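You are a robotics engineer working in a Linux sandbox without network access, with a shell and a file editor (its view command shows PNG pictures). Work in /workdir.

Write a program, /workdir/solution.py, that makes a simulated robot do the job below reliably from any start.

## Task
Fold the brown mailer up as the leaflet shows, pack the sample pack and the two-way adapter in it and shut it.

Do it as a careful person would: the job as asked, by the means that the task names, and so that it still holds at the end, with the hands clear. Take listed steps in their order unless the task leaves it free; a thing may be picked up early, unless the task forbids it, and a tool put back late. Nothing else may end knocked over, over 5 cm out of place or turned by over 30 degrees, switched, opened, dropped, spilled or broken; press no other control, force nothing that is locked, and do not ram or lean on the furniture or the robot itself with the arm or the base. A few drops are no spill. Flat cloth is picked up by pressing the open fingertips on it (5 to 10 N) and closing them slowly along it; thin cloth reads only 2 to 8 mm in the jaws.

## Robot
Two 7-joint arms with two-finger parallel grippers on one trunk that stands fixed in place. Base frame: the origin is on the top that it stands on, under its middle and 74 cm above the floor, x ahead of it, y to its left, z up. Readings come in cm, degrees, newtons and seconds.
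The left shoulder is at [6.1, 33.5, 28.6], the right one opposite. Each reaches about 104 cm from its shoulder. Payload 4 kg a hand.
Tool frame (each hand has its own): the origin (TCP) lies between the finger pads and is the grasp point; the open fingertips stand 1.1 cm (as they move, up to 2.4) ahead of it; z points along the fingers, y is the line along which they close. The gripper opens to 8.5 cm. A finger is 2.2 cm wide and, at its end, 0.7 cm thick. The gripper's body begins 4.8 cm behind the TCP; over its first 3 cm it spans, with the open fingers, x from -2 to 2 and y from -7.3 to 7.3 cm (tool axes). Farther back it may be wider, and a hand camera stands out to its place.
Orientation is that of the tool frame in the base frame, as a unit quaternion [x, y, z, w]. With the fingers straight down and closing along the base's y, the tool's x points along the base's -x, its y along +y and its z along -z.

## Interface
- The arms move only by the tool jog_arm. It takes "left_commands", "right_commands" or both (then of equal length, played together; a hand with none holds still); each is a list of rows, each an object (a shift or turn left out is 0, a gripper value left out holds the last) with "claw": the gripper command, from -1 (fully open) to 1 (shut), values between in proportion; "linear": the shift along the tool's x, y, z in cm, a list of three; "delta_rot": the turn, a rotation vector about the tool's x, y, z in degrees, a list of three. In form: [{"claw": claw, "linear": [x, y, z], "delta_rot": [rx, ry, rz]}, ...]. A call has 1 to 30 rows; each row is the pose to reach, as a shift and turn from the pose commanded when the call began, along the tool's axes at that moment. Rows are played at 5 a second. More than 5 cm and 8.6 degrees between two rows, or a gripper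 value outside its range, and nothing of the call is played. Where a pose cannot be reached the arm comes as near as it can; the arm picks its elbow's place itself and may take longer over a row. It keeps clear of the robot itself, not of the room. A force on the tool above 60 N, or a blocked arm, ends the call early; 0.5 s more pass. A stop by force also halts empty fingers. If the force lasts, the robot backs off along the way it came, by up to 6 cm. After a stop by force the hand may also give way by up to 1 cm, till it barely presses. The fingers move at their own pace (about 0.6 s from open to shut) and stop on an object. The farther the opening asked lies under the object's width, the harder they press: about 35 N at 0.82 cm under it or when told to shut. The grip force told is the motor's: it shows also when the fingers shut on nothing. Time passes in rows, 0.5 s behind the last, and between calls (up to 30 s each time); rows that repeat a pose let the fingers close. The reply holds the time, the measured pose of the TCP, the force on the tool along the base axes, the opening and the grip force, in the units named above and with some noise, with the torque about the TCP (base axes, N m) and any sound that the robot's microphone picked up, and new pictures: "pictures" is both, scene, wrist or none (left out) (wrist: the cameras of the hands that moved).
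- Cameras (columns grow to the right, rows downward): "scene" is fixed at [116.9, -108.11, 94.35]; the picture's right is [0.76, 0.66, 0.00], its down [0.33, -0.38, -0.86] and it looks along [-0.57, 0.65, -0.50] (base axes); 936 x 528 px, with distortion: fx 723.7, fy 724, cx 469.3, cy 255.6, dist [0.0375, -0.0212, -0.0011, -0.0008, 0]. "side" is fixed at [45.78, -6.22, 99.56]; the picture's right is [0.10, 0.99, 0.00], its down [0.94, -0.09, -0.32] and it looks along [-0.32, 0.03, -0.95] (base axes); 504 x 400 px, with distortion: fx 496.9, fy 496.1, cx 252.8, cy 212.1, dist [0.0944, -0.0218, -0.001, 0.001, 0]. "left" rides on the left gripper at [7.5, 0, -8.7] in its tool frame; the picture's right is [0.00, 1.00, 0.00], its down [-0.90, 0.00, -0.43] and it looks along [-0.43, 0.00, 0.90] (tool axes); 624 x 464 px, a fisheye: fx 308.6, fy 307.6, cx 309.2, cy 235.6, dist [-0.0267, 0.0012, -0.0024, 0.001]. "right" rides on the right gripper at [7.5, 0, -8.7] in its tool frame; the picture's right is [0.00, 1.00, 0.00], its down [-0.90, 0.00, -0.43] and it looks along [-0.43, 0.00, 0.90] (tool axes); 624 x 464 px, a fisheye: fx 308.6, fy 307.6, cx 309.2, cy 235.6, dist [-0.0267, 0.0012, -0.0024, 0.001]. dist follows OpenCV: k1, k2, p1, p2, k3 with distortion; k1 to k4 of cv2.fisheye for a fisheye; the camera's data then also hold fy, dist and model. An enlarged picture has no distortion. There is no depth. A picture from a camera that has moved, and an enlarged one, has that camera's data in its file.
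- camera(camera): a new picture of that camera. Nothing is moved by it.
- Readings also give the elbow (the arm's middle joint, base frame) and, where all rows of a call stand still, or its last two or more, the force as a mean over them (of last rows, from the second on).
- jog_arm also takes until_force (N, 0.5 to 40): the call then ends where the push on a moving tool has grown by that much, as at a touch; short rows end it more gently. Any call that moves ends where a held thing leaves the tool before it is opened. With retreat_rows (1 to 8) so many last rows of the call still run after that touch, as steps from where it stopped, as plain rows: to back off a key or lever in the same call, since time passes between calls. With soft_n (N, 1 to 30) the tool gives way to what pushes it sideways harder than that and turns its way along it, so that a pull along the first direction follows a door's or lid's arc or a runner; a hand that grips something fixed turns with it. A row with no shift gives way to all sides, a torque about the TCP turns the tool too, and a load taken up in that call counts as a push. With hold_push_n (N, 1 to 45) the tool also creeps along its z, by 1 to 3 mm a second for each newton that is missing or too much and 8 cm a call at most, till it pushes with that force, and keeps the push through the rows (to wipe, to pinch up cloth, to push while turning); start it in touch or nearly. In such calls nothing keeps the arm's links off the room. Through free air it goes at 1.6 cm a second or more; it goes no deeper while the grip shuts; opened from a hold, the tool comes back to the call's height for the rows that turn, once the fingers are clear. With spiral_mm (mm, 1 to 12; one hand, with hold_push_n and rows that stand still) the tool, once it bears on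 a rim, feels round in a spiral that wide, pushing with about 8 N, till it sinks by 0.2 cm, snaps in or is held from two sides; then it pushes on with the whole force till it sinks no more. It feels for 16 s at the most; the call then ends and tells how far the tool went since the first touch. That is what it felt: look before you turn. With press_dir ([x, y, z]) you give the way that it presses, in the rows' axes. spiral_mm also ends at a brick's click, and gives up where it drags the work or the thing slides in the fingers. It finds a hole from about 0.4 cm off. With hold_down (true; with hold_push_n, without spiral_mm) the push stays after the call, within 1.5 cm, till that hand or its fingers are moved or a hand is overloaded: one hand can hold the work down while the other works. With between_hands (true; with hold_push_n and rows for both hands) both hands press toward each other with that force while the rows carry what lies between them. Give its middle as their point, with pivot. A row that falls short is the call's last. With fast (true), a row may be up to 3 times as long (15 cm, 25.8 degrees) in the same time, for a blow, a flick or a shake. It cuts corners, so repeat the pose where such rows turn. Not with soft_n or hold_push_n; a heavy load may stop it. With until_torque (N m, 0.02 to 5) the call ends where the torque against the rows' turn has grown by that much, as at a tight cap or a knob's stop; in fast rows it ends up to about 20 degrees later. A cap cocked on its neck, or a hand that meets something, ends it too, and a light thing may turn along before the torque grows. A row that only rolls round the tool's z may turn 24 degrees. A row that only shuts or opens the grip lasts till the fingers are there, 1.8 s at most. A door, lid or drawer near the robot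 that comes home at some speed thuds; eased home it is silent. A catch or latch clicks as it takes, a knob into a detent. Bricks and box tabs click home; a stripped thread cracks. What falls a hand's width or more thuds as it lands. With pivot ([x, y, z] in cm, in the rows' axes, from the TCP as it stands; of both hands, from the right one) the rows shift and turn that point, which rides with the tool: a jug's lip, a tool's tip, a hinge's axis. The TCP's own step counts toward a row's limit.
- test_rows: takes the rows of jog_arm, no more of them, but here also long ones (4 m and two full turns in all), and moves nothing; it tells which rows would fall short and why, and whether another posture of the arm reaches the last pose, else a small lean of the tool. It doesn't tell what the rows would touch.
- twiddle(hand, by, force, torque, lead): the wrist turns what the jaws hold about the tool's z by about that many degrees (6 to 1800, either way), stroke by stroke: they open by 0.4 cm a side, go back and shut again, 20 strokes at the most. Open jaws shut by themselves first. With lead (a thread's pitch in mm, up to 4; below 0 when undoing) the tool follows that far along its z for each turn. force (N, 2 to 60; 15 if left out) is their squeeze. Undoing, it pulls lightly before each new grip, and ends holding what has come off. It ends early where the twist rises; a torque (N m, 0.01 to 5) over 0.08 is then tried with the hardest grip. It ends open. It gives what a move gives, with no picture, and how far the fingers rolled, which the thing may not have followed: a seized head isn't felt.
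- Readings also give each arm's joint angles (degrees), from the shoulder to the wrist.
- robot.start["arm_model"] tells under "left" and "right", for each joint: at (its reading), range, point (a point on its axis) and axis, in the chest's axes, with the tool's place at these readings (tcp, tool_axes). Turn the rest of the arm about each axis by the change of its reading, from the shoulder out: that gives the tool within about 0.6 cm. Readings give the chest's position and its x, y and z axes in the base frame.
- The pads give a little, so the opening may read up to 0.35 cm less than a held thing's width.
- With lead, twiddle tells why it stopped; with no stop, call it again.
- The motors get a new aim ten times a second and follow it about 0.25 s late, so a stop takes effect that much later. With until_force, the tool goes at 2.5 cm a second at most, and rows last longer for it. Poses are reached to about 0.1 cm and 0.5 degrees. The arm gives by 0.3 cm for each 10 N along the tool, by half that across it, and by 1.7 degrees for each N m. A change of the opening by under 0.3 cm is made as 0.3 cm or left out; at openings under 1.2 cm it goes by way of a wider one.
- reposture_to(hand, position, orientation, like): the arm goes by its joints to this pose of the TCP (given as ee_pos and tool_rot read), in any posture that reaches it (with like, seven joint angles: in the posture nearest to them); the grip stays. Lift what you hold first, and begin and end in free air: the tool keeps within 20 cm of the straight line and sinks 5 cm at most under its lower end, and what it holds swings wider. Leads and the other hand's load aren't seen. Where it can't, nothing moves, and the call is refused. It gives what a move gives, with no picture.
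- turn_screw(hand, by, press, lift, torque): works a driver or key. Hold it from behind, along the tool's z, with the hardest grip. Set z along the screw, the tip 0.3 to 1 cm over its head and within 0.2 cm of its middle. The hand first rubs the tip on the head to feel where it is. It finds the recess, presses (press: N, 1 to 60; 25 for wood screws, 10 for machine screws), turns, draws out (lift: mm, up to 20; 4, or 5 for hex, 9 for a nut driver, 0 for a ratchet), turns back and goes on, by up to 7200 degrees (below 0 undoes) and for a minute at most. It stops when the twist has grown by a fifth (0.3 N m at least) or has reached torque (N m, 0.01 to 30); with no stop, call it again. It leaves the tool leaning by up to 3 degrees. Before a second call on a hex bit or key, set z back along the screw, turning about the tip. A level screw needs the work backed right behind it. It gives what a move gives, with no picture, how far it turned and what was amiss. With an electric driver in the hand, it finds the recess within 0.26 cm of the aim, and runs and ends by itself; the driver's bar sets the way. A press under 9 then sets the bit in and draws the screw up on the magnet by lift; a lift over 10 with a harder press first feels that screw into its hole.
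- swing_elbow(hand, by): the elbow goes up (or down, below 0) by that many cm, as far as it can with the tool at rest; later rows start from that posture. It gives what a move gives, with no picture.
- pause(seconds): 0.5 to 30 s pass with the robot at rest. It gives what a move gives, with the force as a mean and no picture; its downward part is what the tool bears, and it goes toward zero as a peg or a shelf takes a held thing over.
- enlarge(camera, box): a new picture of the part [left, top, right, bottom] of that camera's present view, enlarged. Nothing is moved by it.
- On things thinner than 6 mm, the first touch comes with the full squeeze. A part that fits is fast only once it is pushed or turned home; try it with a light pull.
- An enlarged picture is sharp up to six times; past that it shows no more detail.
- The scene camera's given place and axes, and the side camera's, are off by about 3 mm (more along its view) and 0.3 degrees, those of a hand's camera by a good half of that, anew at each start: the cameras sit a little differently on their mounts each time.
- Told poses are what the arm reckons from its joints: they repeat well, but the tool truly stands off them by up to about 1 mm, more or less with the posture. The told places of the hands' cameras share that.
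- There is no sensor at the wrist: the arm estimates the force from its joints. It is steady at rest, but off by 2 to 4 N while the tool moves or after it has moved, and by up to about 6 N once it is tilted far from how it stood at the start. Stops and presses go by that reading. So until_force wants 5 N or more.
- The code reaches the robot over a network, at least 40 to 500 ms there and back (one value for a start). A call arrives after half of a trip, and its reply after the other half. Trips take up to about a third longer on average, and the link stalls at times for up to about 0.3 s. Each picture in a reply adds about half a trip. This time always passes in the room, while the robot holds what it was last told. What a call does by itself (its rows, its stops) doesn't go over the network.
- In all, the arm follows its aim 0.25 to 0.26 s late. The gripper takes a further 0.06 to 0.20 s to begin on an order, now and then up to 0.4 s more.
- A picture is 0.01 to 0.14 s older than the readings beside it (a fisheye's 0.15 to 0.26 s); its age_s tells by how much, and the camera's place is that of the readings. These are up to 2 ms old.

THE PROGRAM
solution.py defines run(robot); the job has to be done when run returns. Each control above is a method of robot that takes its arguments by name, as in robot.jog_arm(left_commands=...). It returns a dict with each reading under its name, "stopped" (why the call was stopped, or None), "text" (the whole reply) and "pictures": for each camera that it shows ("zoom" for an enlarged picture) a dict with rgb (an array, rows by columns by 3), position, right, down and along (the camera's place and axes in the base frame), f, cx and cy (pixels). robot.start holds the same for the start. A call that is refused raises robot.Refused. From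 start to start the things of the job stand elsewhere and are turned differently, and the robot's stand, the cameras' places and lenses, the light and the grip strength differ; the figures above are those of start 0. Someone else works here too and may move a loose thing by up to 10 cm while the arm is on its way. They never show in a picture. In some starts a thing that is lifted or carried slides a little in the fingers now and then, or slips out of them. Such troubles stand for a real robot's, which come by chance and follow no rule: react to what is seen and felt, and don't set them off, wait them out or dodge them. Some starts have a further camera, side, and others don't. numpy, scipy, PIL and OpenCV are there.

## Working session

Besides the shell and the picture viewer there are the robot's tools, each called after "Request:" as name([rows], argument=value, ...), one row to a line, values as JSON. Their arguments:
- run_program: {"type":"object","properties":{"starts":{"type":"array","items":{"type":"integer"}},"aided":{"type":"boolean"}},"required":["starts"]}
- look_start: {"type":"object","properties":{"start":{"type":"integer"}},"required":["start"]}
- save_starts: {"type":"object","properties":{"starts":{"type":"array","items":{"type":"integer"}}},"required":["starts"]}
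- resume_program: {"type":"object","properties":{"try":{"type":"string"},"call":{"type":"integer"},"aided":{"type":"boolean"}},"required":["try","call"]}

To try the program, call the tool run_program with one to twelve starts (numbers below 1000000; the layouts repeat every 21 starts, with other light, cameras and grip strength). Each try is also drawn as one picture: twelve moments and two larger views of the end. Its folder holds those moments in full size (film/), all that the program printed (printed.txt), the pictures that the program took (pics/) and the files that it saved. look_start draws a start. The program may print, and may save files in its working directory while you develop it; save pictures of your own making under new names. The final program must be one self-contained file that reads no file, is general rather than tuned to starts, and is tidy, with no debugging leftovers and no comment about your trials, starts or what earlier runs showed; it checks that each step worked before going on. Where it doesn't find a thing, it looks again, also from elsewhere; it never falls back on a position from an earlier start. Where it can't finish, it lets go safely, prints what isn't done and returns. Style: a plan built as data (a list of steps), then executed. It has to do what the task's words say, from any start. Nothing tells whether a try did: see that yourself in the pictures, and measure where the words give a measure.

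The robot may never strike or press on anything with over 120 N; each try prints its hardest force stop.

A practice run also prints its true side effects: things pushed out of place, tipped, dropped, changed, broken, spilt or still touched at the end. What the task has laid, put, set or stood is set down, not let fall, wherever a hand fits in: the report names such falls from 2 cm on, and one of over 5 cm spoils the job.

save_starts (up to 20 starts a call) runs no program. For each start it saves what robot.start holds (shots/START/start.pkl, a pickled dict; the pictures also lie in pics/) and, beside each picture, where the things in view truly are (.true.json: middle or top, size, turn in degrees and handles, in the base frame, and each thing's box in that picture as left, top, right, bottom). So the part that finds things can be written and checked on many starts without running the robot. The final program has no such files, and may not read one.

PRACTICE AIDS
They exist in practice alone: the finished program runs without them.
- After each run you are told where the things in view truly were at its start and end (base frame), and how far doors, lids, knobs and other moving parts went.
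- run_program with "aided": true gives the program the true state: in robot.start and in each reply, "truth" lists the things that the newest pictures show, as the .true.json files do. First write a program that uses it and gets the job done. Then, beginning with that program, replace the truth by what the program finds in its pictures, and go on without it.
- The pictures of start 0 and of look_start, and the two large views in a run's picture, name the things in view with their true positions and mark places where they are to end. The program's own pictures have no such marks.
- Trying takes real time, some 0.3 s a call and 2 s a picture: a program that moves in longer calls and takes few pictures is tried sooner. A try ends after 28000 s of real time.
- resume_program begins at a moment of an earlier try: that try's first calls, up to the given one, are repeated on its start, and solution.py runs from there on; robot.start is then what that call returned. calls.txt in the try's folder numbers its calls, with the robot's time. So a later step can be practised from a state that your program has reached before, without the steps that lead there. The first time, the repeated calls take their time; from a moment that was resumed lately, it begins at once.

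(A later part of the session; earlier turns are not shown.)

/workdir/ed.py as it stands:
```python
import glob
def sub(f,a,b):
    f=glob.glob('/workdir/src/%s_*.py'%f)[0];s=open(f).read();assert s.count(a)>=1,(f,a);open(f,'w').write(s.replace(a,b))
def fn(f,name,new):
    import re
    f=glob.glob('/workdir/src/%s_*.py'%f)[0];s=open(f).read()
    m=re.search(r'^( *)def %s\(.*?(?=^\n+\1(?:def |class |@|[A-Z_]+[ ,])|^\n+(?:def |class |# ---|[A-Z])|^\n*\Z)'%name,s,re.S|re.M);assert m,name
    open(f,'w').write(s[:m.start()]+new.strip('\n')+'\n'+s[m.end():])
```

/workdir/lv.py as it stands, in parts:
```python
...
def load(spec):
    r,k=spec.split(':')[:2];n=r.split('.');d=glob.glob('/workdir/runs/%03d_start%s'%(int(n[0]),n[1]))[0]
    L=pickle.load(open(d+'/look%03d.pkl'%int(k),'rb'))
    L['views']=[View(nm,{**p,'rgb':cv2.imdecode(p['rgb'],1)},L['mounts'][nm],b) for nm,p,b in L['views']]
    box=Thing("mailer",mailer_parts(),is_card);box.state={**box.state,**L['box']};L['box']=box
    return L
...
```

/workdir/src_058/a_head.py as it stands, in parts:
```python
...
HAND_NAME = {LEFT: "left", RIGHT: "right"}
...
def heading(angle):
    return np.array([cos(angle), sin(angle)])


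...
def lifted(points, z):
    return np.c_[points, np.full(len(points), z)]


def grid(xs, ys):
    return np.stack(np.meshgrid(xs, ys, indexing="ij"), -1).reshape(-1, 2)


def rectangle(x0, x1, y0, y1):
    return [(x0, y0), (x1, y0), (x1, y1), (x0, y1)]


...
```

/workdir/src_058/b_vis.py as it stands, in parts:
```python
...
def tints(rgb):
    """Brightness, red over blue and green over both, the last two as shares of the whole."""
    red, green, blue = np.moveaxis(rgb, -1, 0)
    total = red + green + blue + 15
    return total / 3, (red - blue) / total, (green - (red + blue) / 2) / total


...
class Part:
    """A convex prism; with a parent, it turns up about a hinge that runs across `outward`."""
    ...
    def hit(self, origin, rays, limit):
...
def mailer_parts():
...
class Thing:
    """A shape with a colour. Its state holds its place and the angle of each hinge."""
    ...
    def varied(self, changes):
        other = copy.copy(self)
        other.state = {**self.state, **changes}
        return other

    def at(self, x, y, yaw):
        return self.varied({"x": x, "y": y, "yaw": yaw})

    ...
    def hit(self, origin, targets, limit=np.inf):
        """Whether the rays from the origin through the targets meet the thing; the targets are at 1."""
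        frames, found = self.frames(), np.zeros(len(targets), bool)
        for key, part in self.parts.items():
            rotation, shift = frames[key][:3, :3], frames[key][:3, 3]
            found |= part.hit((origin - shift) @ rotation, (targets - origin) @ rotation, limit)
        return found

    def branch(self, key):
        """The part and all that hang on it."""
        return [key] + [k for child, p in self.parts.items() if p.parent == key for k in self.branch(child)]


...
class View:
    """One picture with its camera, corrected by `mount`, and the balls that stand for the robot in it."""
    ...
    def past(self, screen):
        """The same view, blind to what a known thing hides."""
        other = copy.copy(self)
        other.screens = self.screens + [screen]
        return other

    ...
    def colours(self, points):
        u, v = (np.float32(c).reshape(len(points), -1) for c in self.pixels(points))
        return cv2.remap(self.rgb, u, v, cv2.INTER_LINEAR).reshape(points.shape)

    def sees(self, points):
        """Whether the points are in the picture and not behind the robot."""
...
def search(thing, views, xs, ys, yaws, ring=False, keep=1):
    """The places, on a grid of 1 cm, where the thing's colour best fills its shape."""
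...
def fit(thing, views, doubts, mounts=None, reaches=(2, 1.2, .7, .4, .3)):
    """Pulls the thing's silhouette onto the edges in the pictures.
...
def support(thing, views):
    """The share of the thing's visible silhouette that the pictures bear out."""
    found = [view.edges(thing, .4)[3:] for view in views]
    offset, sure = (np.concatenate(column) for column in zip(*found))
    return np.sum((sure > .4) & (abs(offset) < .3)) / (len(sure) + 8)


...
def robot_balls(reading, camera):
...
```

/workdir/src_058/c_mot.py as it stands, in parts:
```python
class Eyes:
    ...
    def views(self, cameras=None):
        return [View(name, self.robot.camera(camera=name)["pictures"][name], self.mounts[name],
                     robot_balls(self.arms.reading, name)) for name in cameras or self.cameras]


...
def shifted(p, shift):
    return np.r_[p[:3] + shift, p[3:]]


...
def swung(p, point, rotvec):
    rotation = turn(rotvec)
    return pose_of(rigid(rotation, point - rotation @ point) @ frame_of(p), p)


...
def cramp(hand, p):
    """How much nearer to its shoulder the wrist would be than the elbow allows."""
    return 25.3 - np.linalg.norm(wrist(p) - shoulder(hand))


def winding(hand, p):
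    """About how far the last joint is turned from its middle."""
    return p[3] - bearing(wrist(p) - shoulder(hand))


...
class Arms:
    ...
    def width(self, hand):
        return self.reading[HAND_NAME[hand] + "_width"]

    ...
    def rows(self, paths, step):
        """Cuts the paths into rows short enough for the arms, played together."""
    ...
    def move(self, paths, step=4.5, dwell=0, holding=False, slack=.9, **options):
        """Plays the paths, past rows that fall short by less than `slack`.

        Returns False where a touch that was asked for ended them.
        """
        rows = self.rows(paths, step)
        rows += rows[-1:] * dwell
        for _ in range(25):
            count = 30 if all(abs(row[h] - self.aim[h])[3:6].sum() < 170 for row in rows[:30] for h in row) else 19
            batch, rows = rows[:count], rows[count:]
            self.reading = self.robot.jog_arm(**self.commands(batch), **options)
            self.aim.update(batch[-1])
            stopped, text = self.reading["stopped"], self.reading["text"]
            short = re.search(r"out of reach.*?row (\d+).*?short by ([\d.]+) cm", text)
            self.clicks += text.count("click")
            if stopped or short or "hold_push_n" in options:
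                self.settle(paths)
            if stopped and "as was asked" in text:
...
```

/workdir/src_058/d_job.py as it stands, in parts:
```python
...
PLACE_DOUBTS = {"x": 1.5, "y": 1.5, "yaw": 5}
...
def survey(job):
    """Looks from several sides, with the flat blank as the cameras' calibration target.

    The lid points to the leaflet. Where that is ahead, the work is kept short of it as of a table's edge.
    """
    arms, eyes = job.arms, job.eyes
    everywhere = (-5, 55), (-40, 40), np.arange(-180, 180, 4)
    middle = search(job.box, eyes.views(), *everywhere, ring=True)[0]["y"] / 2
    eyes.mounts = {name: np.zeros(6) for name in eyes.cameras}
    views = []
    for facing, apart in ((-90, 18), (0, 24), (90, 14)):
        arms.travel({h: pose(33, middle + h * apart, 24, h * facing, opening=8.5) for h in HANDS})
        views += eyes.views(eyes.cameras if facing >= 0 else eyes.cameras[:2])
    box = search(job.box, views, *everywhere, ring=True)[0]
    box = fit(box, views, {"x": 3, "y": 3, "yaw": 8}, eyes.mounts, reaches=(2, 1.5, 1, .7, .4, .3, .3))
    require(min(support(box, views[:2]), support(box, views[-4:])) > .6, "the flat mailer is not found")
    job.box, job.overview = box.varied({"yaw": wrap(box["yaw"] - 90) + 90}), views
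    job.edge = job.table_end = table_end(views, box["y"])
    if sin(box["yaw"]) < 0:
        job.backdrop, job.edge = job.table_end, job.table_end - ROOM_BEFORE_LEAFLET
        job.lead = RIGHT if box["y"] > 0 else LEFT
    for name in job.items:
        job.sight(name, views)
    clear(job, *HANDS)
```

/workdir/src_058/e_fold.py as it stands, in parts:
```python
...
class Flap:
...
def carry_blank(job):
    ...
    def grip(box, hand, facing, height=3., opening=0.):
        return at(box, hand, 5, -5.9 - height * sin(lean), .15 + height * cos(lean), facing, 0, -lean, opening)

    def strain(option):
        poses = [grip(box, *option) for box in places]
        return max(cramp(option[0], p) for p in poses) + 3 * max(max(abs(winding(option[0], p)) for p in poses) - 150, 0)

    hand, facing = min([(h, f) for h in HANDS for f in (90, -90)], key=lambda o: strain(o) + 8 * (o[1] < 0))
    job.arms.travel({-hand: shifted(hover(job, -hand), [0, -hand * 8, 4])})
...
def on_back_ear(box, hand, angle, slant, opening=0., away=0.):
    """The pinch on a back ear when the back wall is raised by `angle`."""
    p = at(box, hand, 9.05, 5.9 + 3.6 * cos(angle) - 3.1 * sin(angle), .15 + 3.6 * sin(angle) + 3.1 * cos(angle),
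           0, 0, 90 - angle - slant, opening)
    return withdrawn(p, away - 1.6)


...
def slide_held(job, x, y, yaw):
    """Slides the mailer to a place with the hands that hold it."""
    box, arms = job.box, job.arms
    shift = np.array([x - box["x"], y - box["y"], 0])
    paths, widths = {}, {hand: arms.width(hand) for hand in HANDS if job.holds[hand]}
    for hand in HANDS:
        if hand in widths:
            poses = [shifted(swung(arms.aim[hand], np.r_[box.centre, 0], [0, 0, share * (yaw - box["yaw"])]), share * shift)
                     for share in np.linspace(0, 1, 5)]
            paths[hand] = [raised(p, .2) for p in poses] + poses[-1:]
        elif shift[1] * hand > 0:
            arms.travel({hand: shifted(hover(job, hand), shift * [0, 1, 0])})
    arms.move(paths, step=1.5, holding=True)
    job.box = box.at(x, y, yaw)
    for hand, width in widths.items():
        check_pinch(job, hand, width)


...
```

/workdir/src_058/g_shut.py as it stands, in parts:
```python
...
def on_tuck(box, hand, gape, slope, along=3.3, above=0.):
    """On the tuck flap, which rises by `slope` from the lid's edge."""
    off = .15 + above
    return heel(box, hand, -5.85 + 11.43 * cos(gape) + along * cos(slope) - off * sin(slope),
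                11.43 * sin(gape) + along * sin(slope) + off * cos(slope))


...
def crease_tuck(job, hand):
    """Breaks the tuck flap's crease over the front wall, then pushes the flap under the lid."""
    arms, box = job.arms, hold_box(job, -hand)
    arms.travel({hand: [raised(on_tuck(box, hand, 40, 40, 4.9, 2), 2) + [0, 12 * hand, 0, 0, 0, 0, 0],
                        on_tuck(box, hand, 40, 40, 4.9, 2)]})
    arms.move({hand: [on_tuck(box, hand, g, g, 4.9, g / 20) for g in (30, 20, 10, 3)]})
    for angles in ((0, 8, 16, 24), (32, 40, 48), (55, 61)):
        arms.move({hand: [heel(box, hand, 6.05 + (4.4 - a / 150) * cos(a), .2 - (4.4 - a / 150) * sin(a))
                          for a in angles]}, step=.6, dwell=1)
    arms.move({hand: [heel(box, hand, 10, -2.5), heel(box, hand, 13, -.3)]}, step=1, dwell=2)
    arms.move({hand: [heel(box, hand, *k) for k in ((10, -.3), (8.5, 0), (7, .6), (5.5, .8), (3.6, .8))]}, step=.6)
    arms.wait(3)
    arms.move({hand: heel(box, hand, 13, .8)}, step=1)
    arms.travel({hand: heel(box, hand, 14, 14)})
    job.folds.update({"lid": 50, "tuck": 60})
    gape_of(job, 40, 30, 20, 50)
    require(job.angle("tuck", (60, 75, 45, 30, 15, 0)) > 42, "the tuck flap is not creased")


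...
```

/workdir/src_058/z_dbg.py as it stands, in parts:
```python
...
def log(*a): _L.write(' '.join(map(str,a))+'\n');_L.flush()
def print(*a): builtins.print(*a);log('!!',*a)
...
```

View /workdir/pics/a.png

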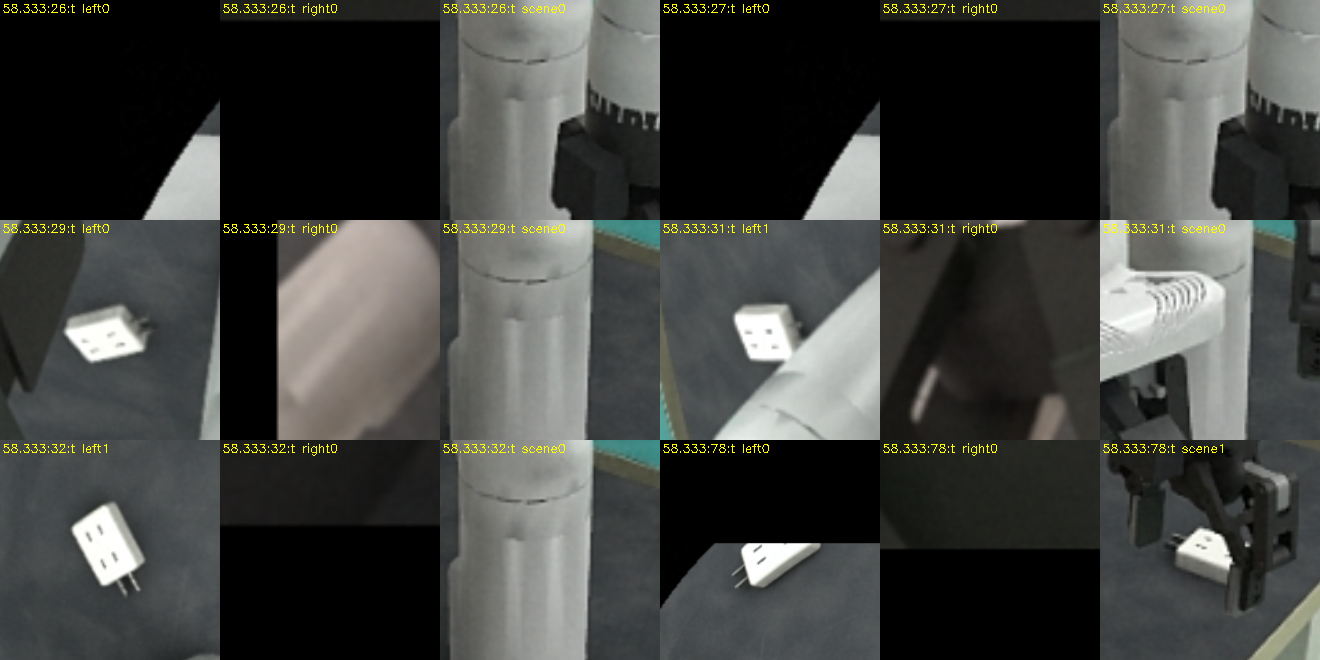

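```bash
cd /workdir && cat > t21.py <<'E'
from lv import *
import re
def scores(thing, views, choices, keys):
    options = [thing.varied(choice) for choice in choices]
    points = np.concatenate([option.points("face", keys) for option in options])
    points = points[::1 + len(points) // 2500];out=[]
    for view in views:
        seen = points[view.sees(points)]
        if len(seen):
            match = 2 * thing.colour(view.colours(seen)) - 1
            out.append([match @ option.hit(view.origin, seen) for option in options])
    return np.array(out)
key={'tk':'tuck','fw':'front'}[sys.argv[1]];ch={'tuck':(60,75,45,30,15,0),'front':(88, 100, 75, 60, 45, 30, 15, 0)}[key]
for d in sorted(sum([glob.glob('runs/%s*'%r) for r in sys.argv[2:]],[])):
    txt=open(d+'/log.txt').read()
    m=re.search(r'\nL (\d+)[^\n]*\nA %s ([\d.]+) true ([\d.]+)'%sys.argv[1],txt)
    if not m: continue
    L=load(f"{int(d[5:8])}.{d[14:]}:{m[1]}");box=L['box']
    s=scores(box,L['views'],[{key:a} for a in ch],box.branch(key))
    sup=[]
    for a in ch:
        b=fit(box.varied({key:a}),L['views'],{**PLACE_DOUBTS,**dict.fromkeys(L['folds'],4)});sup.append('%.0f:%.2f'%(b[key],support(b,L['views'])))
    print(d[5:8],d[14:],m[2],m[3],(s.sum(0)-s.sum(0).max()).round().astype(int),' '.join(sup))
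E
python3 t21.py tk 058 057; python3 t21.py fw 058
```

```text
057 211 61.3 62.2 [  0 -15  -9 -20 -32 -45] 61:0.94 69:0.92 51:0.91 31:0.83 18:0.75 0:0.76
057 219 62.5 63.1 [  0 -15  -4 -15 -34 -54] 63:0.94 73:0.91 46:0.90 32:0.85 17:0.81 -0:0.83
057 224 63.6 63.5 [  0 -55 -56 -86 -92 -92] 64:0.93 65:0.92 61:0.93 33:0.79 15:0.74 0:0.76
057 226 59.7 59.1 [  0 -10  -7 -29 -51 -68] 60:0.91 73:0.88 50:0.89 30:0.79 16:0.77 -1:0.79
058 227 47.3 62.3 [ -3  -6   0  -5  -9 -20] 62:0.93 74:0.91 47:0.91 31:0.85 15:0.82 -0:0.87
058 228 49.3 58.7 [ -4 -32   0 -21 -53 -95] 59:0.95 72:0.86 49:0.91 32:0.84 15:0.77 3:0.77
058 321 61.0 61.0 [  0  -6  -8 -24 -36 -43] 61:0.92 74:0.88 47:0.86 31:0.78 15:0.77 1:0.78
058 323 59.8 57.6 [  0 -15  -5 -14 -34 -51] 60:0.94 73:0.91 48:0.90 30:0.82 15:0.81 -0:0.82
058 325 60.8 62.8 [  0  -7  -5 -20 -36 -42] 61:0.93 71:0.90 52:0.91 30:0.80 15:0.78 -0:0.82
058 327 62.3 63.2 [  0 -14  -8 -21 -36 -63] 62:0.81 73:0.78 46:0.77 33:0.72 17:0.59 -0:0.69
058 330 60.1 61.6 [-1 -2  0 -2 -4 -3] 60:0.93 74:0.93 47:0.94 30:0.83 14:0.84 0:0.86
058 333 61.9 61.7 [  0  -4  -4 -22 -36 -47] 62:0.88 74:0.85 48:0.82 33:0.79 15:0.76 -0:0.77
058 227 88.3 86.6 [   0 -297 -201 -254 -239 -375 -472 -492] 88:0.83 89:0.84 83:0.80 61:0.83 49:0.84 47:0.84 15:0.73 -0:0.72
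058 228 85.7 85.2 [   0 -215 -134 -145 -369 -614 -712 -756] 86:0.90 100:0.76 75:0.87 60:0.91 59:0.88 54:0.79 15:0.54 -0:0.54
058 321 87.8 88.0 [   0  -73 -232 -352 -632 -845 -932 -962] 88:0.87 100:0.78 75:0.86 69:0.88 69:0.87 59:0.78 15:0.67 1:0.66
058 323 89.8 88.3 [   0  -36 -160 -208 -456 -620 -658 -657] 90:0.88 100:0.77 74:0.84 63:0.85 63:0.85 30:0.72 15:0.71 0:0.70
058 325 88.3 87.9 [   0  -97 -247 -342 -399 -561 -657 -684] 88:0.82 99:0.76 88:0.81 59:0.80 45:0.79 44:0.77 43:0.77 0:0.66
058 327 89.3 88.0 [   0  -78 -333 -591 -811 -907 -972 -974] 89:0.87 99:0.77 84:0.81 84:0.80 53:0.71 30:0.71 15:0.71 0:0.69
058 330 84.9 84.3 [   0 -234  -74  -81 -181 -347 -399 -423] 85:0.80 100:0.68 75:0.79 60:0.81 53:0.80 53:0.79 15:0.62 -0:0.61
058 333 71.3 84.1 [ -23 -235    0 -162 -478 -700 -790 -809] 84:0.88 100:0.76 71:0.88 71:0.87 55:0.74 54:0.72 15:0.57 0:0.56
```

```bash
cd /workdir && cat build.py; awk 'length>120{print FILENAME": "FNR": "$0}' src/[a-y]*.py; python3 -m pyflakes --version 2>&1 | head -1
```

```text
"""build.py final | build.py [last] | build.py RUN FIRST [LAST]"""
import os,sys,glob,pickle,numpy as np
a=sys.argv[1:];src=''.join(open(f).read() for f in sorted(glob.glob('src/[a-y]_*.py')))
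if a!=['final']:
    res,first,last=None,0,None
    if len(a)==1: last=int(a[0])
    if len(a)>=2:
        n=a[0].split('.');run=glob.glob('runs/%03d_start%s'%(int(n[0]),n[1] if n[1:] else '*'))[0];first=int(a[1]);last=int(a[2]) if len(a)>2 else None
        res=pickle.load(open(run+'/state%02d.pkl'%first,'rb'));print('resume',run[5:],'call',res['n'])
        def pl(v): return {k:pl(x) for k,x in v.items()} if isinstance(v,dict) else v.tolist() if isinstance(v,(np.ndarray,np.generic)) else v
        res=pl(res)
        if int(n[0])<=44: first+=4
        if int(n[0])<=52: first+=2
    src=src.replace('def run(robot)','def run_final(robot)')+open('src/z_dbg.py').read()+f'\nRESUME={res!r}\nNOSIDE={not os.environ.get("SIDE")}\nFIRST,LAST={first},{last}\n'
open('solution.py','w').write(src);compile(src,'solution.py','exec')
src/e_fold.py: 201:         return max(cramp(option[0], p) for p in poses) + 3 * max(max(abs(winding(option[0], p)) for p in poses) - 150, 0)
src/e_fold.py: 321:     while max(cramp(hand, on_back_ear(box, hand, a, slant)) for a in np.linspace(start, end, 8)) > 0 and slant + end < 155:
src/e_fold.py: 377:             poses = [shifted(swung(arms.aim[hand], np.r_[box.centre, 0], [0, 0, share * (yaw - box["yaw"])]), share * shift)
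src/f_pack.py: 20:     That is to the card, the robot's posts, the table and the room behind the robot, in reach and at the last two joints.
src/g_shut.py: 109:     arms.move({hand: [on_tuck(box, hand, *k) for k in ((33, -35), (33, -45), (33, -55), (33, -65), (34, -75), (34, -86))]},
src/h_plan.py: 38:     return job.holds[hand] == "press" or job.holds[hand] in ("back ear", "side wall") and .1 < job.arms.width(hand) < 1.4
python3.13: No module named pyflakes
```

```bash
cd /workdir && cat > p59.py <<'E'
from ed import *
sub('e','''        poses = [grip(box, *option) for box in places]
        return max(cramp(option[0], p) for p in poses) + 3 * max(max(abs(winding(option[0], p)) for p in poses) - 150, 0)
''','''        poses = [grip(box, *option) for box in places]
        twist = max(abs(winding(option[0], p)) for p in poses)
        return max(cramp(option[0], p) for p in poses) + 3 * max(twist - 150, 0)
''')
sub('e','''    while max(cramp(hand, on_back_ear(box, hand, a, slant)) for a in np.linspace(start, end, 8)) > 0 and slant + end < 155:
''','''    angles = np.linspace(start, end, 8)
    while slant + end < 155 and max(cramp(hand, on_back_ear(box, hand, a, slant)) for a in angles) > 0:
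''')
sub('e','''    shift = np.array([x - box["x"], y - box["y"], 0])
''','''    shift, twist = np.array([x - box["x"], y - box["y"], 0]), np.array([0, 0, yaw - box["yaw"]])
''')
sub('e','''            poses = [shifted(swung(arms.aim[hand], np.r_[box.centre, 0], [0, 0, share * (yaw - box["yaw"])]), share * shift)
''','''            poses = [shifted(swung(arms.aim[hand], np.r_[box.centre, 0], share * twist), share * shift)
''')
sub('f','''    That is to the card, the robot's posts, the table and the room behind the robot, in reach and at the last two joints.
''','''    In turn: to the card, the robot's posts, the table and the room behind the robot; in reach; at the last two joints.
''')
sub('g','''    arms.move({hand: [on_tuck(box, hand, *k) for k in ((33, -35), (33, -45), (33, -55), (33, -65), (34, -75), (34, -86))]},
              step=.6)
    arms.move({hand: [on_tuck(box, hand, *k) for k in ((29, -87), (24, -86), (20, -85))]}, step=.6)
''','''    bending = (33, -35), (33, -45), (33, -55), (33, -65), (34, -75), (34, -86)
    lowering = (29, -87), (24, -86), (20, -85)
    for path in (bending, lowering):
        arms.move({hand: [on_tuck(box, hand, *k) for k in path]}, step=.6)
''')
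sub('g','0)) > 42, "the tuck','0)) > 37, "the tuck')
sub('h','''    return job.holds[hand] == "press" or job.holds[hand] in ("back ear", "side wall") and .1 < job.arms.width(hand) < 1.4
''','''    pinches = job.holds[hand] in ("back ear", "side wall") and .1 < job.arms.width(hand) < 1.4
    return pinches or job.holds[hand] == "press"
''')
sub('c','''            count = 30 if all(abs(row[h] - self.aim[h])[3:6].sum() < 170 for row in rows[:30] for h in row) else 19
''','''            widest_turn = max(abs(row[hand] - self.aim[hand])[3:6].sum() for row in rows[:30] for hand in row)
            count = 30 if widest_turn < 170 else 19
''')
sub('d','eyes.views(eyes.cameras if facing >= 0 else eyes.cameras[:2])','eyes.views(eyes.cameras if facing >= 0 else HAND_NAME.values())')
E
PYTHONPATH=. python3 p59.py && python3 build.py && awk 'length>120{print FILENAME": "FNR": "$0}' src/[a-y]*.py; ls shots | wc -l; ls shots/0 shots/0/pics; grep -c "left the tool" runs/0[45]*/printed.txt | grep -v ":0"
```

```text
20
shots/0:
pics
start.pkl

shots/0/pics:
000_left.json
000_left.png
000_left.true.json
000_right.json
000_right.png
000_right.true.json
000_scene.json
000_scene.png
000_scene.true.json
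000_side.json
000_side.png
000_side.true.json
runs/046_start107/printed.txt:1
runs/049_start144/printed.txt:1
```

Request:
save_starts(starts=[1008,1009,1010,1011,1012,1013,1014,1015,1016,1017,1018,1019,1020,1021,1022,1023,1024,1025,1026,1027])

```text
shots/1008: start.pkl, pics/000_scene.true.json, pics/000_right.true.json, pics/000_left.true.json, pics/000_side.true.json
shots/1009: start.pkl, pics/000_scene.true.json, pics/000_right.true.json, pics/000_left.true.json, pics/000_side.true.json
shots/1010: start.pkl, pics/000_scene.true.json, pics/000_right.true.json, pics/000_left.true.json, pics/000_side.true.json
shots/1011: start.pkl, pics/000_scene.true.json, pics/000_right.true.json, pics/000_left.true.json, pics/000_side.true.json
shots/1012: start.pkl, pics/000_scene.true.json, pics/000_right.true.json, pics/000_left.true.json, pics/000_side.true.json
shots/1013: start.pkl, pics/000_scene.true.json, pics/000_right.true.json, pics/000_left.true.json, pics/000_side.true.json
shots/1014: start.pkl, pics/000_scene.true.json, pics/000_right.true.json, pics/000_left.true.json, pics/000_side.true.json
shots/1015: start.pkl, pics/000_scene.true.json, pics/000_right.true.json, pics/000_left.true.json, pics/000_side.true.json
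shots/1016: start.pkl, pics/000_scene.true.json, pics/000_right.true.json, pics/000_left.true.json, pics/000_side.true.json
shots/1017: start.pkl, pics/000_scene.true.json, pics/000_right.true.json, pics/000_left.true.json, pics/000_side.true.json
shots/1018: start.pkl, pics/000_scene.true.json, pics/000_right.true.json, pics/000_left.true.json, pics/000_side.true.json
shots/1019: start.pkl, pics/000_scene.true.json, pics/000_right.true.json, pics/000_left.true.json, pics/000_side.true.json
shots/1020: start.pkl, pics/000_scene.true.json, pics/000_right.true.json, pics/000_left.true.json, pics/000_side.true.json
shots/1021: start.pkl, pics/000_scene.true.json, pics/000_right.true.json, pics/000_left.true.json, pics/000_side.true.json
shots/1022: start.pkl, pics/000_scene.true.json, pics/000_right.true.json, pics/000_left.true.json, pics/000_side.true.json
shots/1023: start.pkl, pics/000_scene.true.json, pics/000_right.true.json, pics/000_left.true.json, pics/000_side.true.json
shots/1024: start.pkl, pics/000_scene.true.json, pics/000_right.true.json, pics/000_left.true.json, pics/000_side.true.json
shots/1025: start.pkl, pics/000_scene.true.json, pics/000_right.true.json, pics/000_left.true.json, pics/000_side.true.json
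shots/1026: start.pkl, pics/000_scene.true.json, pics/000_right.true.json, pics/000_left.true.json, pics/000_side.true.json
shots/1027: start.pkl, pics/000_scene.true.json, pics/000_right.true.json, pics/000_left.true.json, pics/000_side.true.json
```

Request:
save_starts(starts=[1029,1030,1031,1032,1033,1034,1035,1036,1037,1038,1039,1040,1041,1042,1043,1044,1045,1046,1047,1048])

```text
shots/1029: start.pkl, pics/000_scene.true.json, pics/000_right.true.json, pics/000_left.true.json, pics/000_side.true.json
shots/1030: start.pkl, pics/000_scene.true.json, pics/000_right.true.json, pics/000_left.true.json, pics/000_side.true.json
shots/1031: start.pkl, pics/000_scene.true.json, pics/000_right.true.json, pics/000_left.true.json, pics/000_side.true.json
shots/1032: start.pkl, pics/000_scene.true.json, pics/000_right.true.json, pics/000_left.true.json, pics/000_side.true.json
shots/1033: start.pkl, pics/000_scene.true.json, pics/000_right.true.json, pics/000_left.true.json, pics/000_side.true.json
shots/1034: start.pkl, pics/000_scene.true.json, pics/000_right.true.json, pics/000_left.true.json, pics/000_side.true.json
shots/1035: start.pkl, pics/000_scene.true.json, pics/000_right.true.json, pics/000_left.true.json, pics/000_side.true.json
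shots/1036: start.pkl, pics/000_scene.true.json, pics/000_right.true.json, pics/000_left.true.json, pics/000_side.true.json
shots/1037: start.pkl, pics/000_scene.true.json, pics/000_right.true.json, pics/000_left.true.json, pics/000_side.true.json
shots/1038: start.pkl, pics/000_scene.true.json, pics/000_right.true.json, pics/000_left.true.json, pics/000_side.true.json
shots/1039: start.pkl, pics/000_scene.true.json, pics/000_right.true.json, pics/000_left.true.json, pics/000_side.true.json
shots/1040: start.pkl, pics/000_scene.true.json, pics/000_right.true.json, pics/000_left.true.json, pics/000_side.true.json
shots/1041: start.pkl, pics/000_scene.true.json, pics/000_right.true.json, pics/000_left.true.json, pics/000_side.true.json
shots/1042: start.pkl, pics/000_scene.true.json, pics/000_right.true.json, pics/000_left.true.json, pics/000_side.true.json
shots/1043: start.pkl, pics/000_scene.true.json, pics/000_right.true.json, pics/000_left.true.json, pics/000_side.true.json
shots/1044: start.pkl, pics/000_scene.true.json, pics/000_right.true.json, pics/000_left.true.json, pics/000_side.true.json
shots/1045: start.pkl, pics/000_scene.true.json, pics/000_right.true.json, pics/000_left.true.json, pics/000_side.true.json
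shots/1046: start.pkl, pics/000_scene.true.json, pics/000_right.true.json, pics/000_left.true.json, pics/000_side.true.json
shots/1047: start.pkl, pics/000_scene.true.json, pics/000_right.true.json, pics/000_left.true.json, pics/000_side.true.json
shots/1048: start.pkl, pics/000_scene.true.json, pics/000_right.true.json, pics/000_left.true.json, pics/000_side.true.json
```

Request:
save_starts(starts=[1050,1051,1052,1053,1054,1055,1056,1057,1058,1059,1060,1061,1062,1063,1064,1065,1066,1067,1068,1069])

```text
shots/1050: start.pkl, pics/000_scene.true.json, pics/000_right.true.json, pics/000_left.true.json, pics/000_side.true.json
shots/1051: start.pkl, pics/000_scene.true.json, pics/000_right.true.json, pics/000_left.true.json, pics/000_side.true.json
shots/1052: start.pkl, pics/000_scene.true.json, pics/000_right.true.json, pics/000_left.true.json, pics/000_side.true.json
shots/1053: start.pkl, pics/000_scene.true.json, pics/000_right.true.json, pics/000_left.true.json, pics/000_side.true.json
shots/1054: start.pkl, pics/000_scene.true.json, pics/000_right.true.json, pics/000_left.true.json, pics/000_side.true.json
shots/1055: start.pkl, pics/000_scene.true.json, pics/000_right.true.json, pics/000_left.true.json, pics/000_side.true.json
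shots/1056: start.pkl, pics/000_scene.true.json, pics/000_right.true.json, pics/000_left.true.json, pics/000_side.true.json
shots/1057: start.pkl, pics/000_scene.true.json, pics/000_right.true.json, pics/000_left.true.json, pics/000_side.true.json
shots/1058: start.pkl, pics/000_scene.true.json, pics/000_right.true.json, pics/000_left.true.json, pics/000_side.true.json
shots/1059: start.pkl, pics/000_scene.true.json, pics/000_right.true.json, pics/000_left.true.json, pics/000_side.true.json
shots/1060: start.pkl, pics/000_scene.true.json, pics/000_right.true.json, pics/000_left.true.json, pics/000_side.true.json
shots/1061: start.pkl, pics/000_scene.true.json, pics/000_right.true.json, pics/000_left.true.json, pics/000_side.true.json
shots/1062: start.pkl, pics/000_scene.true.json, pics/000_right.true.json, pics/000_left.true.json, pics/000_side.true.json
shots/1063: start.pkl, pics/000_scene.true.json, pics/000_right.true.json, pics/000_left.true.json, pics/000_side.true.json
shots/1064: start.pkl, pics/000_scene.true.json, pics/000_right.true.json, pics/000_left.true.json, pics/000_side.true.json
shots/1065: start.pkl, pics/000_scene.true.json, pics/000_right.true.json, pics/000_left.true.json, pics/000_side.true.json
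shots/1066: start.pkl, pics/000_scene.true.json, pics/000_right.true.json, pics/000_left.true.json, pics/000_side.true.json
shots/1067: start.pkl, pics/000_scene.true.json, pics/000_right.true.json, pics/000_left.true.json, pics/000_side.true.json
shots/1068: start.pkl, pics/000_scene.true.json, pics/000_right.true.json, pics/000_left.true.json, pics/000_side.true.json
shots/1069: start.pkl, pics/000_scene.true.json, pics/000_right.true.json, pics/000_left.true.json, pics/000_side.true.json
```

Request:
save_starts(starts=[1071,1072,1073,1074,1075,1076,1077,1078,1079,1080,1081,1082,1083,1084,1085,1086,1087,1088,1089,1090])

```text
shots/1071: start.pkl, pics/000_scene.true.json, pics/000_right.true.json, pics/000_left.true.json, pics/000_side.true.json
shots/1072: start.pkl, pics/000_scene.true.json, pics/000_right.true.json, pics/000_left.true.json, pics/000_side.true.json
shots/1073: start.pkl, pics/000_scene.true.json, pics/000_right.true.json, pics/000_left.true.json, pics/000_side.true.json
shots/1074: start.pkl, pics/000_scene.true.json, pics/000_right.true.json, pics/000_left.true.json, pics/000_side.true.json
shots/1075: start.pkl, pics/000_scene.true.json, pics/000_right.true.json, pics/000_left.true.json, pics/000_side.true.json
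shots/1076: start.pkl, pics/000_scene.true.json, pics/000_right.true.json, pics/000_left.true.json, pics/000_side.true.json
shots/1077: start.pkl, pics/000_scene.true.json, pics/000_right.true.json, pics/000_left.true.json, pics/000_side.true.json
shots/1078: start.pkl, pics/000_scene.true.json, pics/000_right.true.json, pics/000_left.true.json, pics/000_side.true.json
shots/1079: start.pkl, pics/000_scene.true.json, pics/000_right.true.json, pics/000_left.true.json, pics/000_side.true.json
shots/1080: start.pkl, pics/000_scene.true.json, pics/000_right.true.json, pics/000_left.true.json, pics/000_side.true.json
shots/1081: start.pkl, pics/000_scene.true.json, pics/000_right.true.json, pics/000_left.true.json, pics/000_side.true.json
shots/1082: start.pkl, pics/000_scene.true.json, pics/000_right.true.json, pics/000_left.true.json, pics/000_side.true.json
shots/1083: start.pkl, pics/000_scene.true.json, pics/000_right.true.json, pics/000_left.true.json, pics/000_side.true.json
shots/1084: start.pkl, pics/000_scene.true.json, pics/000_right.true.json, pics/000_left.true.json, pics/000_side.true.json
shots/1085: start.pkl, pics/000_scene.true.json, pics/000_right.true.json, pics/000_left.true.json, pics/000_side.true.json
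shots/1086: start.pkl, pics/000_scene.true.json, pics/000_right.true.json, pics/000_left.true.json, pics/000_side.true.json
shots/1087: start.pkl, pics/000_scene.true.json, pics/000_right.true.json, pics/000_left.true.json, pics/000_side.true.json
shots/1088: start.pkl, pics/000_scene.true.json, pics/000_right.true.json, pics/000_left.true.json, pics/000_side.true.json
shots/1089: start.pkl, pics/000_scene.true.json, pics/000_right.true.json, pics/000_left.true.json, pics/000_side.true.json
shots/1090: start.pkl, pics/000_scene.true.json, pics/000_right.true.json, pics/000_left.true.json, pics/000_side.true.json
```

```bash
cd /workdir && python3 -c "
import json;t=json.load(open('shots/1008/pics/000_scene.true.json'));print(type(t), t[0] if isinstance(t,list) else list(t.items())[:2])
import pickle;s=pickle.load(open('shots/1008/start.pkl','rb'));print(s.keys())"
```

```text
<class 'dict'> [('time_s', 0.0), ('things', [{'name': 'brown mailer', 'centre': [19.3, -5.1, 0.2], 'size': [18.6, 11.8, 0.3], 'yaw': 114.0, 'tilt': 0, 'foot_top_z': [0.0, 0.3], 'box': [398, 262, 540, 350]}, {'name': 'sample pack', 'centre': [17.2, -33.7, 1.0], 'size': [9.0, 5.0, 1.9], 'yaw': 30.0, 'tilt': 0, 'foot_top_z': [0.0, 1.9], 'box': [371, 191, 420, 230]}, {'name': 'brown mailer inside', 'top': [18.9, -5.2, 0.3], 'size': [14.2, 9.1], 'yaw': 114.0}, {'name': 'two-way adapter', 'centre': [22.1, 26.2, 1.0], 'size': [7.2, 4.0, 1.9], 'yaw': -167.0, 'tilt': 0, 'foot_top_z': [0.0, 1.9], 'box': [561, 430, 615, 485]}, {'name': 'brown mailer front wall', 'centre': [27.6, -1.5, 0.2], 'moves': 'turns', 'axis': [0.4, -0.92, 0.0], 'pivot': [24.7, -2.7, 0.2], 'now': 0.0, 'shut_open': [90.0, 0.0], 'box': [374, 302, 499, 378]}, {'name': 'brown mailer left front ear', 'centre': [32.1, -12.1, 0.2], 'handles':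 [[32.6, -14.2, 0.2]], 'moves': 'turns', 'axis': [-0.92, -0.4, 0.0], 'pivot': [31.3, -9.7, 0.2], 'now': -0.0, 'shut_open': [90.0, 0.0], 'box': [355, 292, 399, 325]}, {'name': 'brown mailer left inner wall', 'centre': [27.1, -22.9, 0.2], 'handles': [[28.0, -25.0, 0.2]], 'moves': 'turns', 'axis': [-0.92, -0.4, 0.0], 'pivot': [25.8, -20.0, 0.2], 'now': 0.0, 'shut_open': [90.0, 0.0], 'box': [339, 239, 408, 286]}, {'name': 'brown mailer right front ear', 'centre': [22.8, 9.1, 0.2], 'handles': [[21.6, 10.9, 0.2]], 'moves': 'turns', 'axis': [0.92, 0.4, 0.0], 'pivot': [24.0, 6.8, 0.2], 'now': -0.0, 'shut_open': [90.0, 0.0], 'box': [476, 350, 530, 386]}, {'name': 'brown mailer left wall top', 'centre': [25.7, -19.7, 0.2], 'moves': 'turns', 'axis': [-0.92, -0.4, 0.0], 'pivot': [25.6, -19.4, 0.2], 'now': 0.0, 'shut_open': [90.0, 0.0], 'box': [366, 250, 412, 287]}, {'name': 'brown mailer left outer wall', 'centre': [24.3, -16.5, 0.2], 'moves': 'turns', 'axis': [-0.92, -0.4, 0.0], 'pivot': [23.0, -13.6, 0.2], 'now': -0.0, 'shut_open': [90.0, 0.0], 'box': [366, 250, 443, 302]}, {'name': 'brown mailer right outer wall', 'centre': [14.3, 6.4, 0.2], 'moves': 'turns', 'axis': [0.92, 0.4, 0.0], 'pivot': [15.6, 3.5, 0.2], 'now': -0.0, 'shut_open': [90.0, 0.0], 'box': [501, 303, 579, 369]}, {'name': 'brown mailer right wall top', 'centre': [12.9, 9.6, 0.2], 'moves': 'turns', 'axis': [0.92, 0.4, 0.0], 'pivot': [13.0, 9.2, 0.2], 'now': 0.0, 'shut_open': [90.0, 0.0], 'box': [542, 320, 581, 369]}, {'name': 'brown mailer left back ear', 'centre': [15.8, -19.3, 0.2], 'handles': [[17.0, -21.0, 0.2]], 'moves': 'turns', 'axis': [-0.92, -0.4, 0.0], 'pivot': [14.5, -17.0, 0.2], 'now': 0.0, 'shut_open': [90.0, 0.0], 'box': [421, 240, 464, 262]}, {'name': 'brown mailer right inner wall', 'centre': [11.5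, 12.7, 0.2], 'handles': [[10.6, 14.8, 0.2]], 'moves': 'turns', 'axis': [0.92, 0.4, 0.0], 'pivot': [12.8, 9.9, 0.2], 'now': 0.0, 'shut_open': [90.0, 0.0], 'box': [545, 321, 618, 387]}])]
dict_keys(['stopped', 'text', 'clock', 'left_ee_pos', 'left_tool_rot', 'left_contact_force', 'left_wrist_torque', 'left_width', 'left_grasp_force', 'left_joint angles', 'left_elbow', 'right_ee_pos', 'right_tool_rot', 'right_contact_force', 'right_wrist_torque', 'right_width', 'right_grasp_force', 'right_joint angles', 'right_elbow', 'chest position', 'chest axes', 'pictures', 'arm_model'])
```

```bash
cd /workdir && cat > t22.py <<'E'
from lv import *
import json
rows=[]
for d in sorted(glob.glob('shots/*'),key=lambda d:int(d[6:])):
    s=pickle.load(open(d+'/start.pkl','rb'));T={}
    for f in glob.glob(d+'/pics/*.true.json'):
        for t in json.load(open(f))['things']: T[t['name']]=t
    m=T['brown mailer'];box=Thing('m',mailer_parts(),is_card).at(*m['centre'][:2],m['yaw'])
    for cam in('left','right','scene'):
        v=View(cam,s['pictures'][cam],np.zeros(6),robot_balls(s,cam));r=dict(n=int(d[6:]),cam=cam)
        def stat(tag,p,f):
            p=p[v.sees(p)]
            if len(p)>5:
                c=v.colours(p);l,w,g=tints(c);r[tag]=(f(c).mean(),np.median(l),np.median(w),np.median(g),len(p))
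        stat('card',box.points('face'),is_card)
        tb=lifted(grid(np.arange(12,27),np.arange(-48,49,2)),0);tb=tb[cdist(tb[:,:2],box.points('face')[:,:2]).min(1)>3]
        stat('table',tb,is_table)
        for nm,tag,f,half in(('sample pack','blue',is_blue,(4.5,2.5)),('two-way adapter','white',is_white,(2.7,2))):
            if nm in T:
                t=T[nm];it=Thing(nm,{'body':Part(rectangle(-half[0],half[0],-half[1],half[1]),1.9)},f).at(*(t['centre'][:2]-.9*(tag=='white')*heading(t['yaw'])),t['yaw'])
                stat(tag,it.points('face'),f)
        rows.append(r)
pickle.dump(rows,open('colours.pkl','wb'))
for tag in('card','table','blue','white'):
  for grp in(('left','right'),('scene',)):
    R=[r for r in rows if tag in r and r['cam'] in grp and r[tag][4]>(100 if tag in('card','table') else 7)]
    A=np.array([r[tag] for r in R]);print(tag,grp[0],len(R),'pct 0,2,50,98,100:',*[np.percentile(A[:,k],[0,2,50,98,100]).round(2 if k!=1 else 0) for k in range(4)])
    print('   worst',' '.join('%d%s:%.2f(%.0f,%.2f,%.3f)'%(r['n'],r['cam'][0],*r[tag][:4]) for r in sorted(R,key=lambda r:r[tag][0])[:6]))
E
python3 t22.py
```

```text
card left 158 pct 0,2,50,98,100: [0.63 0.94 0.99 1.   1.  ] [111. 127. 166. 201. 225.] [0.08 0.1  0.14 0.18 0.19] [-0.    0.    0.01  0.02  0.03]
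   worst 4r:0.63(170,0.08,0.027) 1063r:0.91(175,0.10,0.020) 1057r:0.94(170,0.10,0.018) 1036r:0.94(168,0.10,0.020) 1074l:0.96(177,0.10,0.018) 1087l:0.97(168,0.12,0.022)
card scene 100 pct 0,2,50,98,100: [0.18 0.85 0.99 1.   1.  ] [109. 118. 145. 173. 179.] [0.06 0.1  0.15 0.19 0.21] [0.   0.01 0.01 0.02 0.03]
   worst 1074s:0.18(171,0.06,0.031) 1089s:0.77(131,0.14,0.007) 1065s:0.85(154,0.15,0.014) 1041s:0.88(129,0.16,0.013) 1068s:0.89(155,0.16,0.007) 1044s:0.90(131,0.15,0.015)
table left 56 pct 0,2,50,98,100: [0.74 0.78 0.89 1.   1.  ] [ 63.  66.  82. 100. 101.] [-0.05 -0.04 -0.01  0.02  0.04] [-0.01 -0.01  0.    0.01  0.01]
   worst 1031r:0.74(90,-0.01,0.007) 1034r:0.78(80,-0.02,0.002) 1081r:0.78(70,-0.02,0.010) 1048r:0.78(67,0.02,0.002) 1055r:0.79(88,-0.01,0.002) 1039r:0.79(70,-0.04,-0.008)
table scene 100 pct 0,2,50,98,100: [0.03 0.76 0.9  1.   1.  ] [53. 58. 71. 90. 94.] [-0.1  -0.06 -0.01  0.03  0.05] [-0.01 -0.01  0.    0.01  0.02]
   worst 1074s:0.03(85,-0.10,0.011) 5s:0.71(60,-0.02,-0.004) 9s:0.76(84,0.01,0.005) 1034s:0.77(70,-0.01,0.000) 1019s:0.78(78,0.01,-0.001) 1076s:0.78(62,0.00,0.018)
blue left 48 pct 0,2,50,98,100: [0.62 0.71 0.84 1.   1.  ] [ 98. 101. 125. 160. 172.] [-0.38 -0.37 -0.31 -0.25 -0.21] [-0.05 -0.05 -0.03 -0.02 -0.02]
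   worst 1064r:0.62(131,-0.21,-0.024) 1043r:0.71(130,-0.28,-0.020) 1076r:0.76(148,-0.30,-0.030) 1048r:0.76(102,-0.32,-0.033) 1069r:0.77(143,-0.30,-0.017) 10r:0.77(135,-0.29,-0.032)
blue scene 88 pct 0,2,50,98,100: [0.51 0.66 0.83 0.96 0.97] [ 82.  88. 113. 141. 156.] [-0.38 -0.37 -0.31 -0.21 -0.16] [-0.05 -0.05 -0.04 -0.02 -0.02]
   worst 1019s:0.51(156,-0.16,-0.018) 5s:0.66(90,-0.25,-0.037) 1030s:0.66(87,-0.25,-0.027) 1048s:0.68(114,-0.30,-0.030) 1057s:0.69(120,-0.36,-0.052) 1089s:0.73(126,-0.25,-0.039)
white left 55 pct 0,2,50,98,100: [0.87 0.93 1.   1.   1.  ] [191. 201. 251. 260. 260.] [-0.02 -0.01  0.    0.04  0.05] [-0.   -0.    0.    0.01  0.01]
   worst 7r:0.87(246,-0.01,0.002) 16l:0.93(226,-0.01,-0.001) 1035r:0.94(253,0.00,0.000) 19l:0.95(236,0.00,0.003) 1048l:0.95(201,0.02,0.006) 1034l:0.97(251,-0.01,0.006)
white scene 71 pct 0,2,50,98,100: [0.67 0.67 1.   1.   1.  ] [170. 180. 230. 259. 260.] [-0.02 -0.02  0.02  0.06  0.07] [-0.   -0.    0.01  0.02  0.02]
   worst 1017s:0.67(240,0.01,0.008) 1030s:0.67(202,0.03,0.013) 1088s:0.67(226,0.04,0.009) 1083s:0.75(208,0.03,0.011) 1042s:0.77(174,-0.00,0.009) 1040s:0.78(218,0.03,0.010)
```

```bash
cd /workdir && cat > t23.py <<'E'
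from lv import *
for spec in sys.argv[1:]:
    n=spec.split('.');d=glob.glob('runs/%03d_start%s'%(int(n[0]),n[1]))[0];out={}
    for k in range(3,len(glob.glob(d+'/look*')),5):
        L=load(f'{spec}:{k}')
        for v in L['views']:
            tb=lifted(grid(np.arange(8,27),np.arange(-48,49,2)),0);tb=tb[cdist(tb[:,:2],L['box'].points('face')[:,:2]).min(1)>3]
            w=v.past(L['box']);tb=tb[w.sees(tb)]
            if len(tb)>40:
                v.rgb=v.picture['rgb'].astype(np.float32);l,wm,g=tints(v.colours(tb));out.setdefault(v.name,[]).append('%.0f/%.0f/%.0f'%(np.median(l),100*np.median(wm),100*np.median(g)))
    for k,o in out.items(): print(spec,k,' '.join(o))
E
python3 t23.py 58.333 58.330 58.327
```

```text
58.333 left 77/-2/1 79/-3/0 87/-2/0 87/-2/0 80/-3/0 80/-2/0 83/-2/0 83/-2/0 112/-2/0 78/-2/0 136/-21/-1 81/-2/0 82/-2/0 87/-2/0 78/-2/0 81/-2/0 81/-2/0 75/-2/0 88/-2/0
58.333 right 86/1/-1 82/1/-1 80/1/-1 69/1/-1 87/1/-1 103/-12/-0 77/1/-1 77/1/-1 88/-0/-1 80/-17/-2 80/2/-1 72/1/-1 82/1/-1 81/1/-1 78/1/-1 75/1/-1 81/2/-1
58.333 scene 72/-2/0 70/-2/0 69/-2/0 72/-2/0 70/-2/0 70/-2/0 71/-2/0 73/-2/0 70/-2/0 73/-2/0 71/-2/0 70/-2/0 61/-2/0 67/-2/0 68/-2/0 69/-2/0 69/-2/0 70/-2/0 69/-2/0 72/-2/0
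58.330 left 113/0/0 107/0/0 99/0/0 97/0/0 104/0/0 95/0/0 98/0/0 114/-1/-0 94/0/0 99/0/0 120/-0/-0 102/0/0 102/0/0 92/0/0 94/0/0 93/1/0 97/0/0 88/1/0
58.330 right 95/-1/0 107/-0/0 97/-0/0 91/-0/0 95/-0/0 91/-0/0 96/-0/0 95/-0/0 104/0/0 94/0/0 92/-1/-0 103/0/0 86/-0/0 85/-0/0 92/-0/0 92/-0/0 92/-0/0
58.330 scene 73/-1/0 75/-1/0 76/-1/0 75/-1/0 72/-1/0 74/-1/0 70/-1/0 74/-1/0 74/-1/0 73/-1/0 67/-1/0 64/-1/0 70/-1/0 70/-1/0 64/-1/0 70/-1/0 67/-1/0
58.327 left 57/-2/-0 59/-2/-0 64/-2/-0 65/-2/-0 63/-2/-0 62/-2/-0 67/-2/-0 91/-1/-0 92/-1/0 58/-1/-0 61/-1/-0 62/-1/-0 67/-1/-0 64/-1/-0 61/-2/0
58.327 right 79/-1/0 75/-1/0 80/-1/0 71/-1/0 74/-1/0 79/-1/0 76/-1/0 79/-1/0 79/-1/0 77/-1/0 72/-1/0 110/-1/0 72/-1/0 70/-1/0 73/-1/0 69/-1/0 78/-1/0
58.327 scene 73/1/0 71/1/0 67/1/0 71/1/0 74/1/0 74/1/0 73/1/0 73/1/0 73/1/0 76/1/0 71/1/0 72/1/0 73/1/0 70/1/0 70/1/0 71/1/0 70/1/0 66/1/0
```

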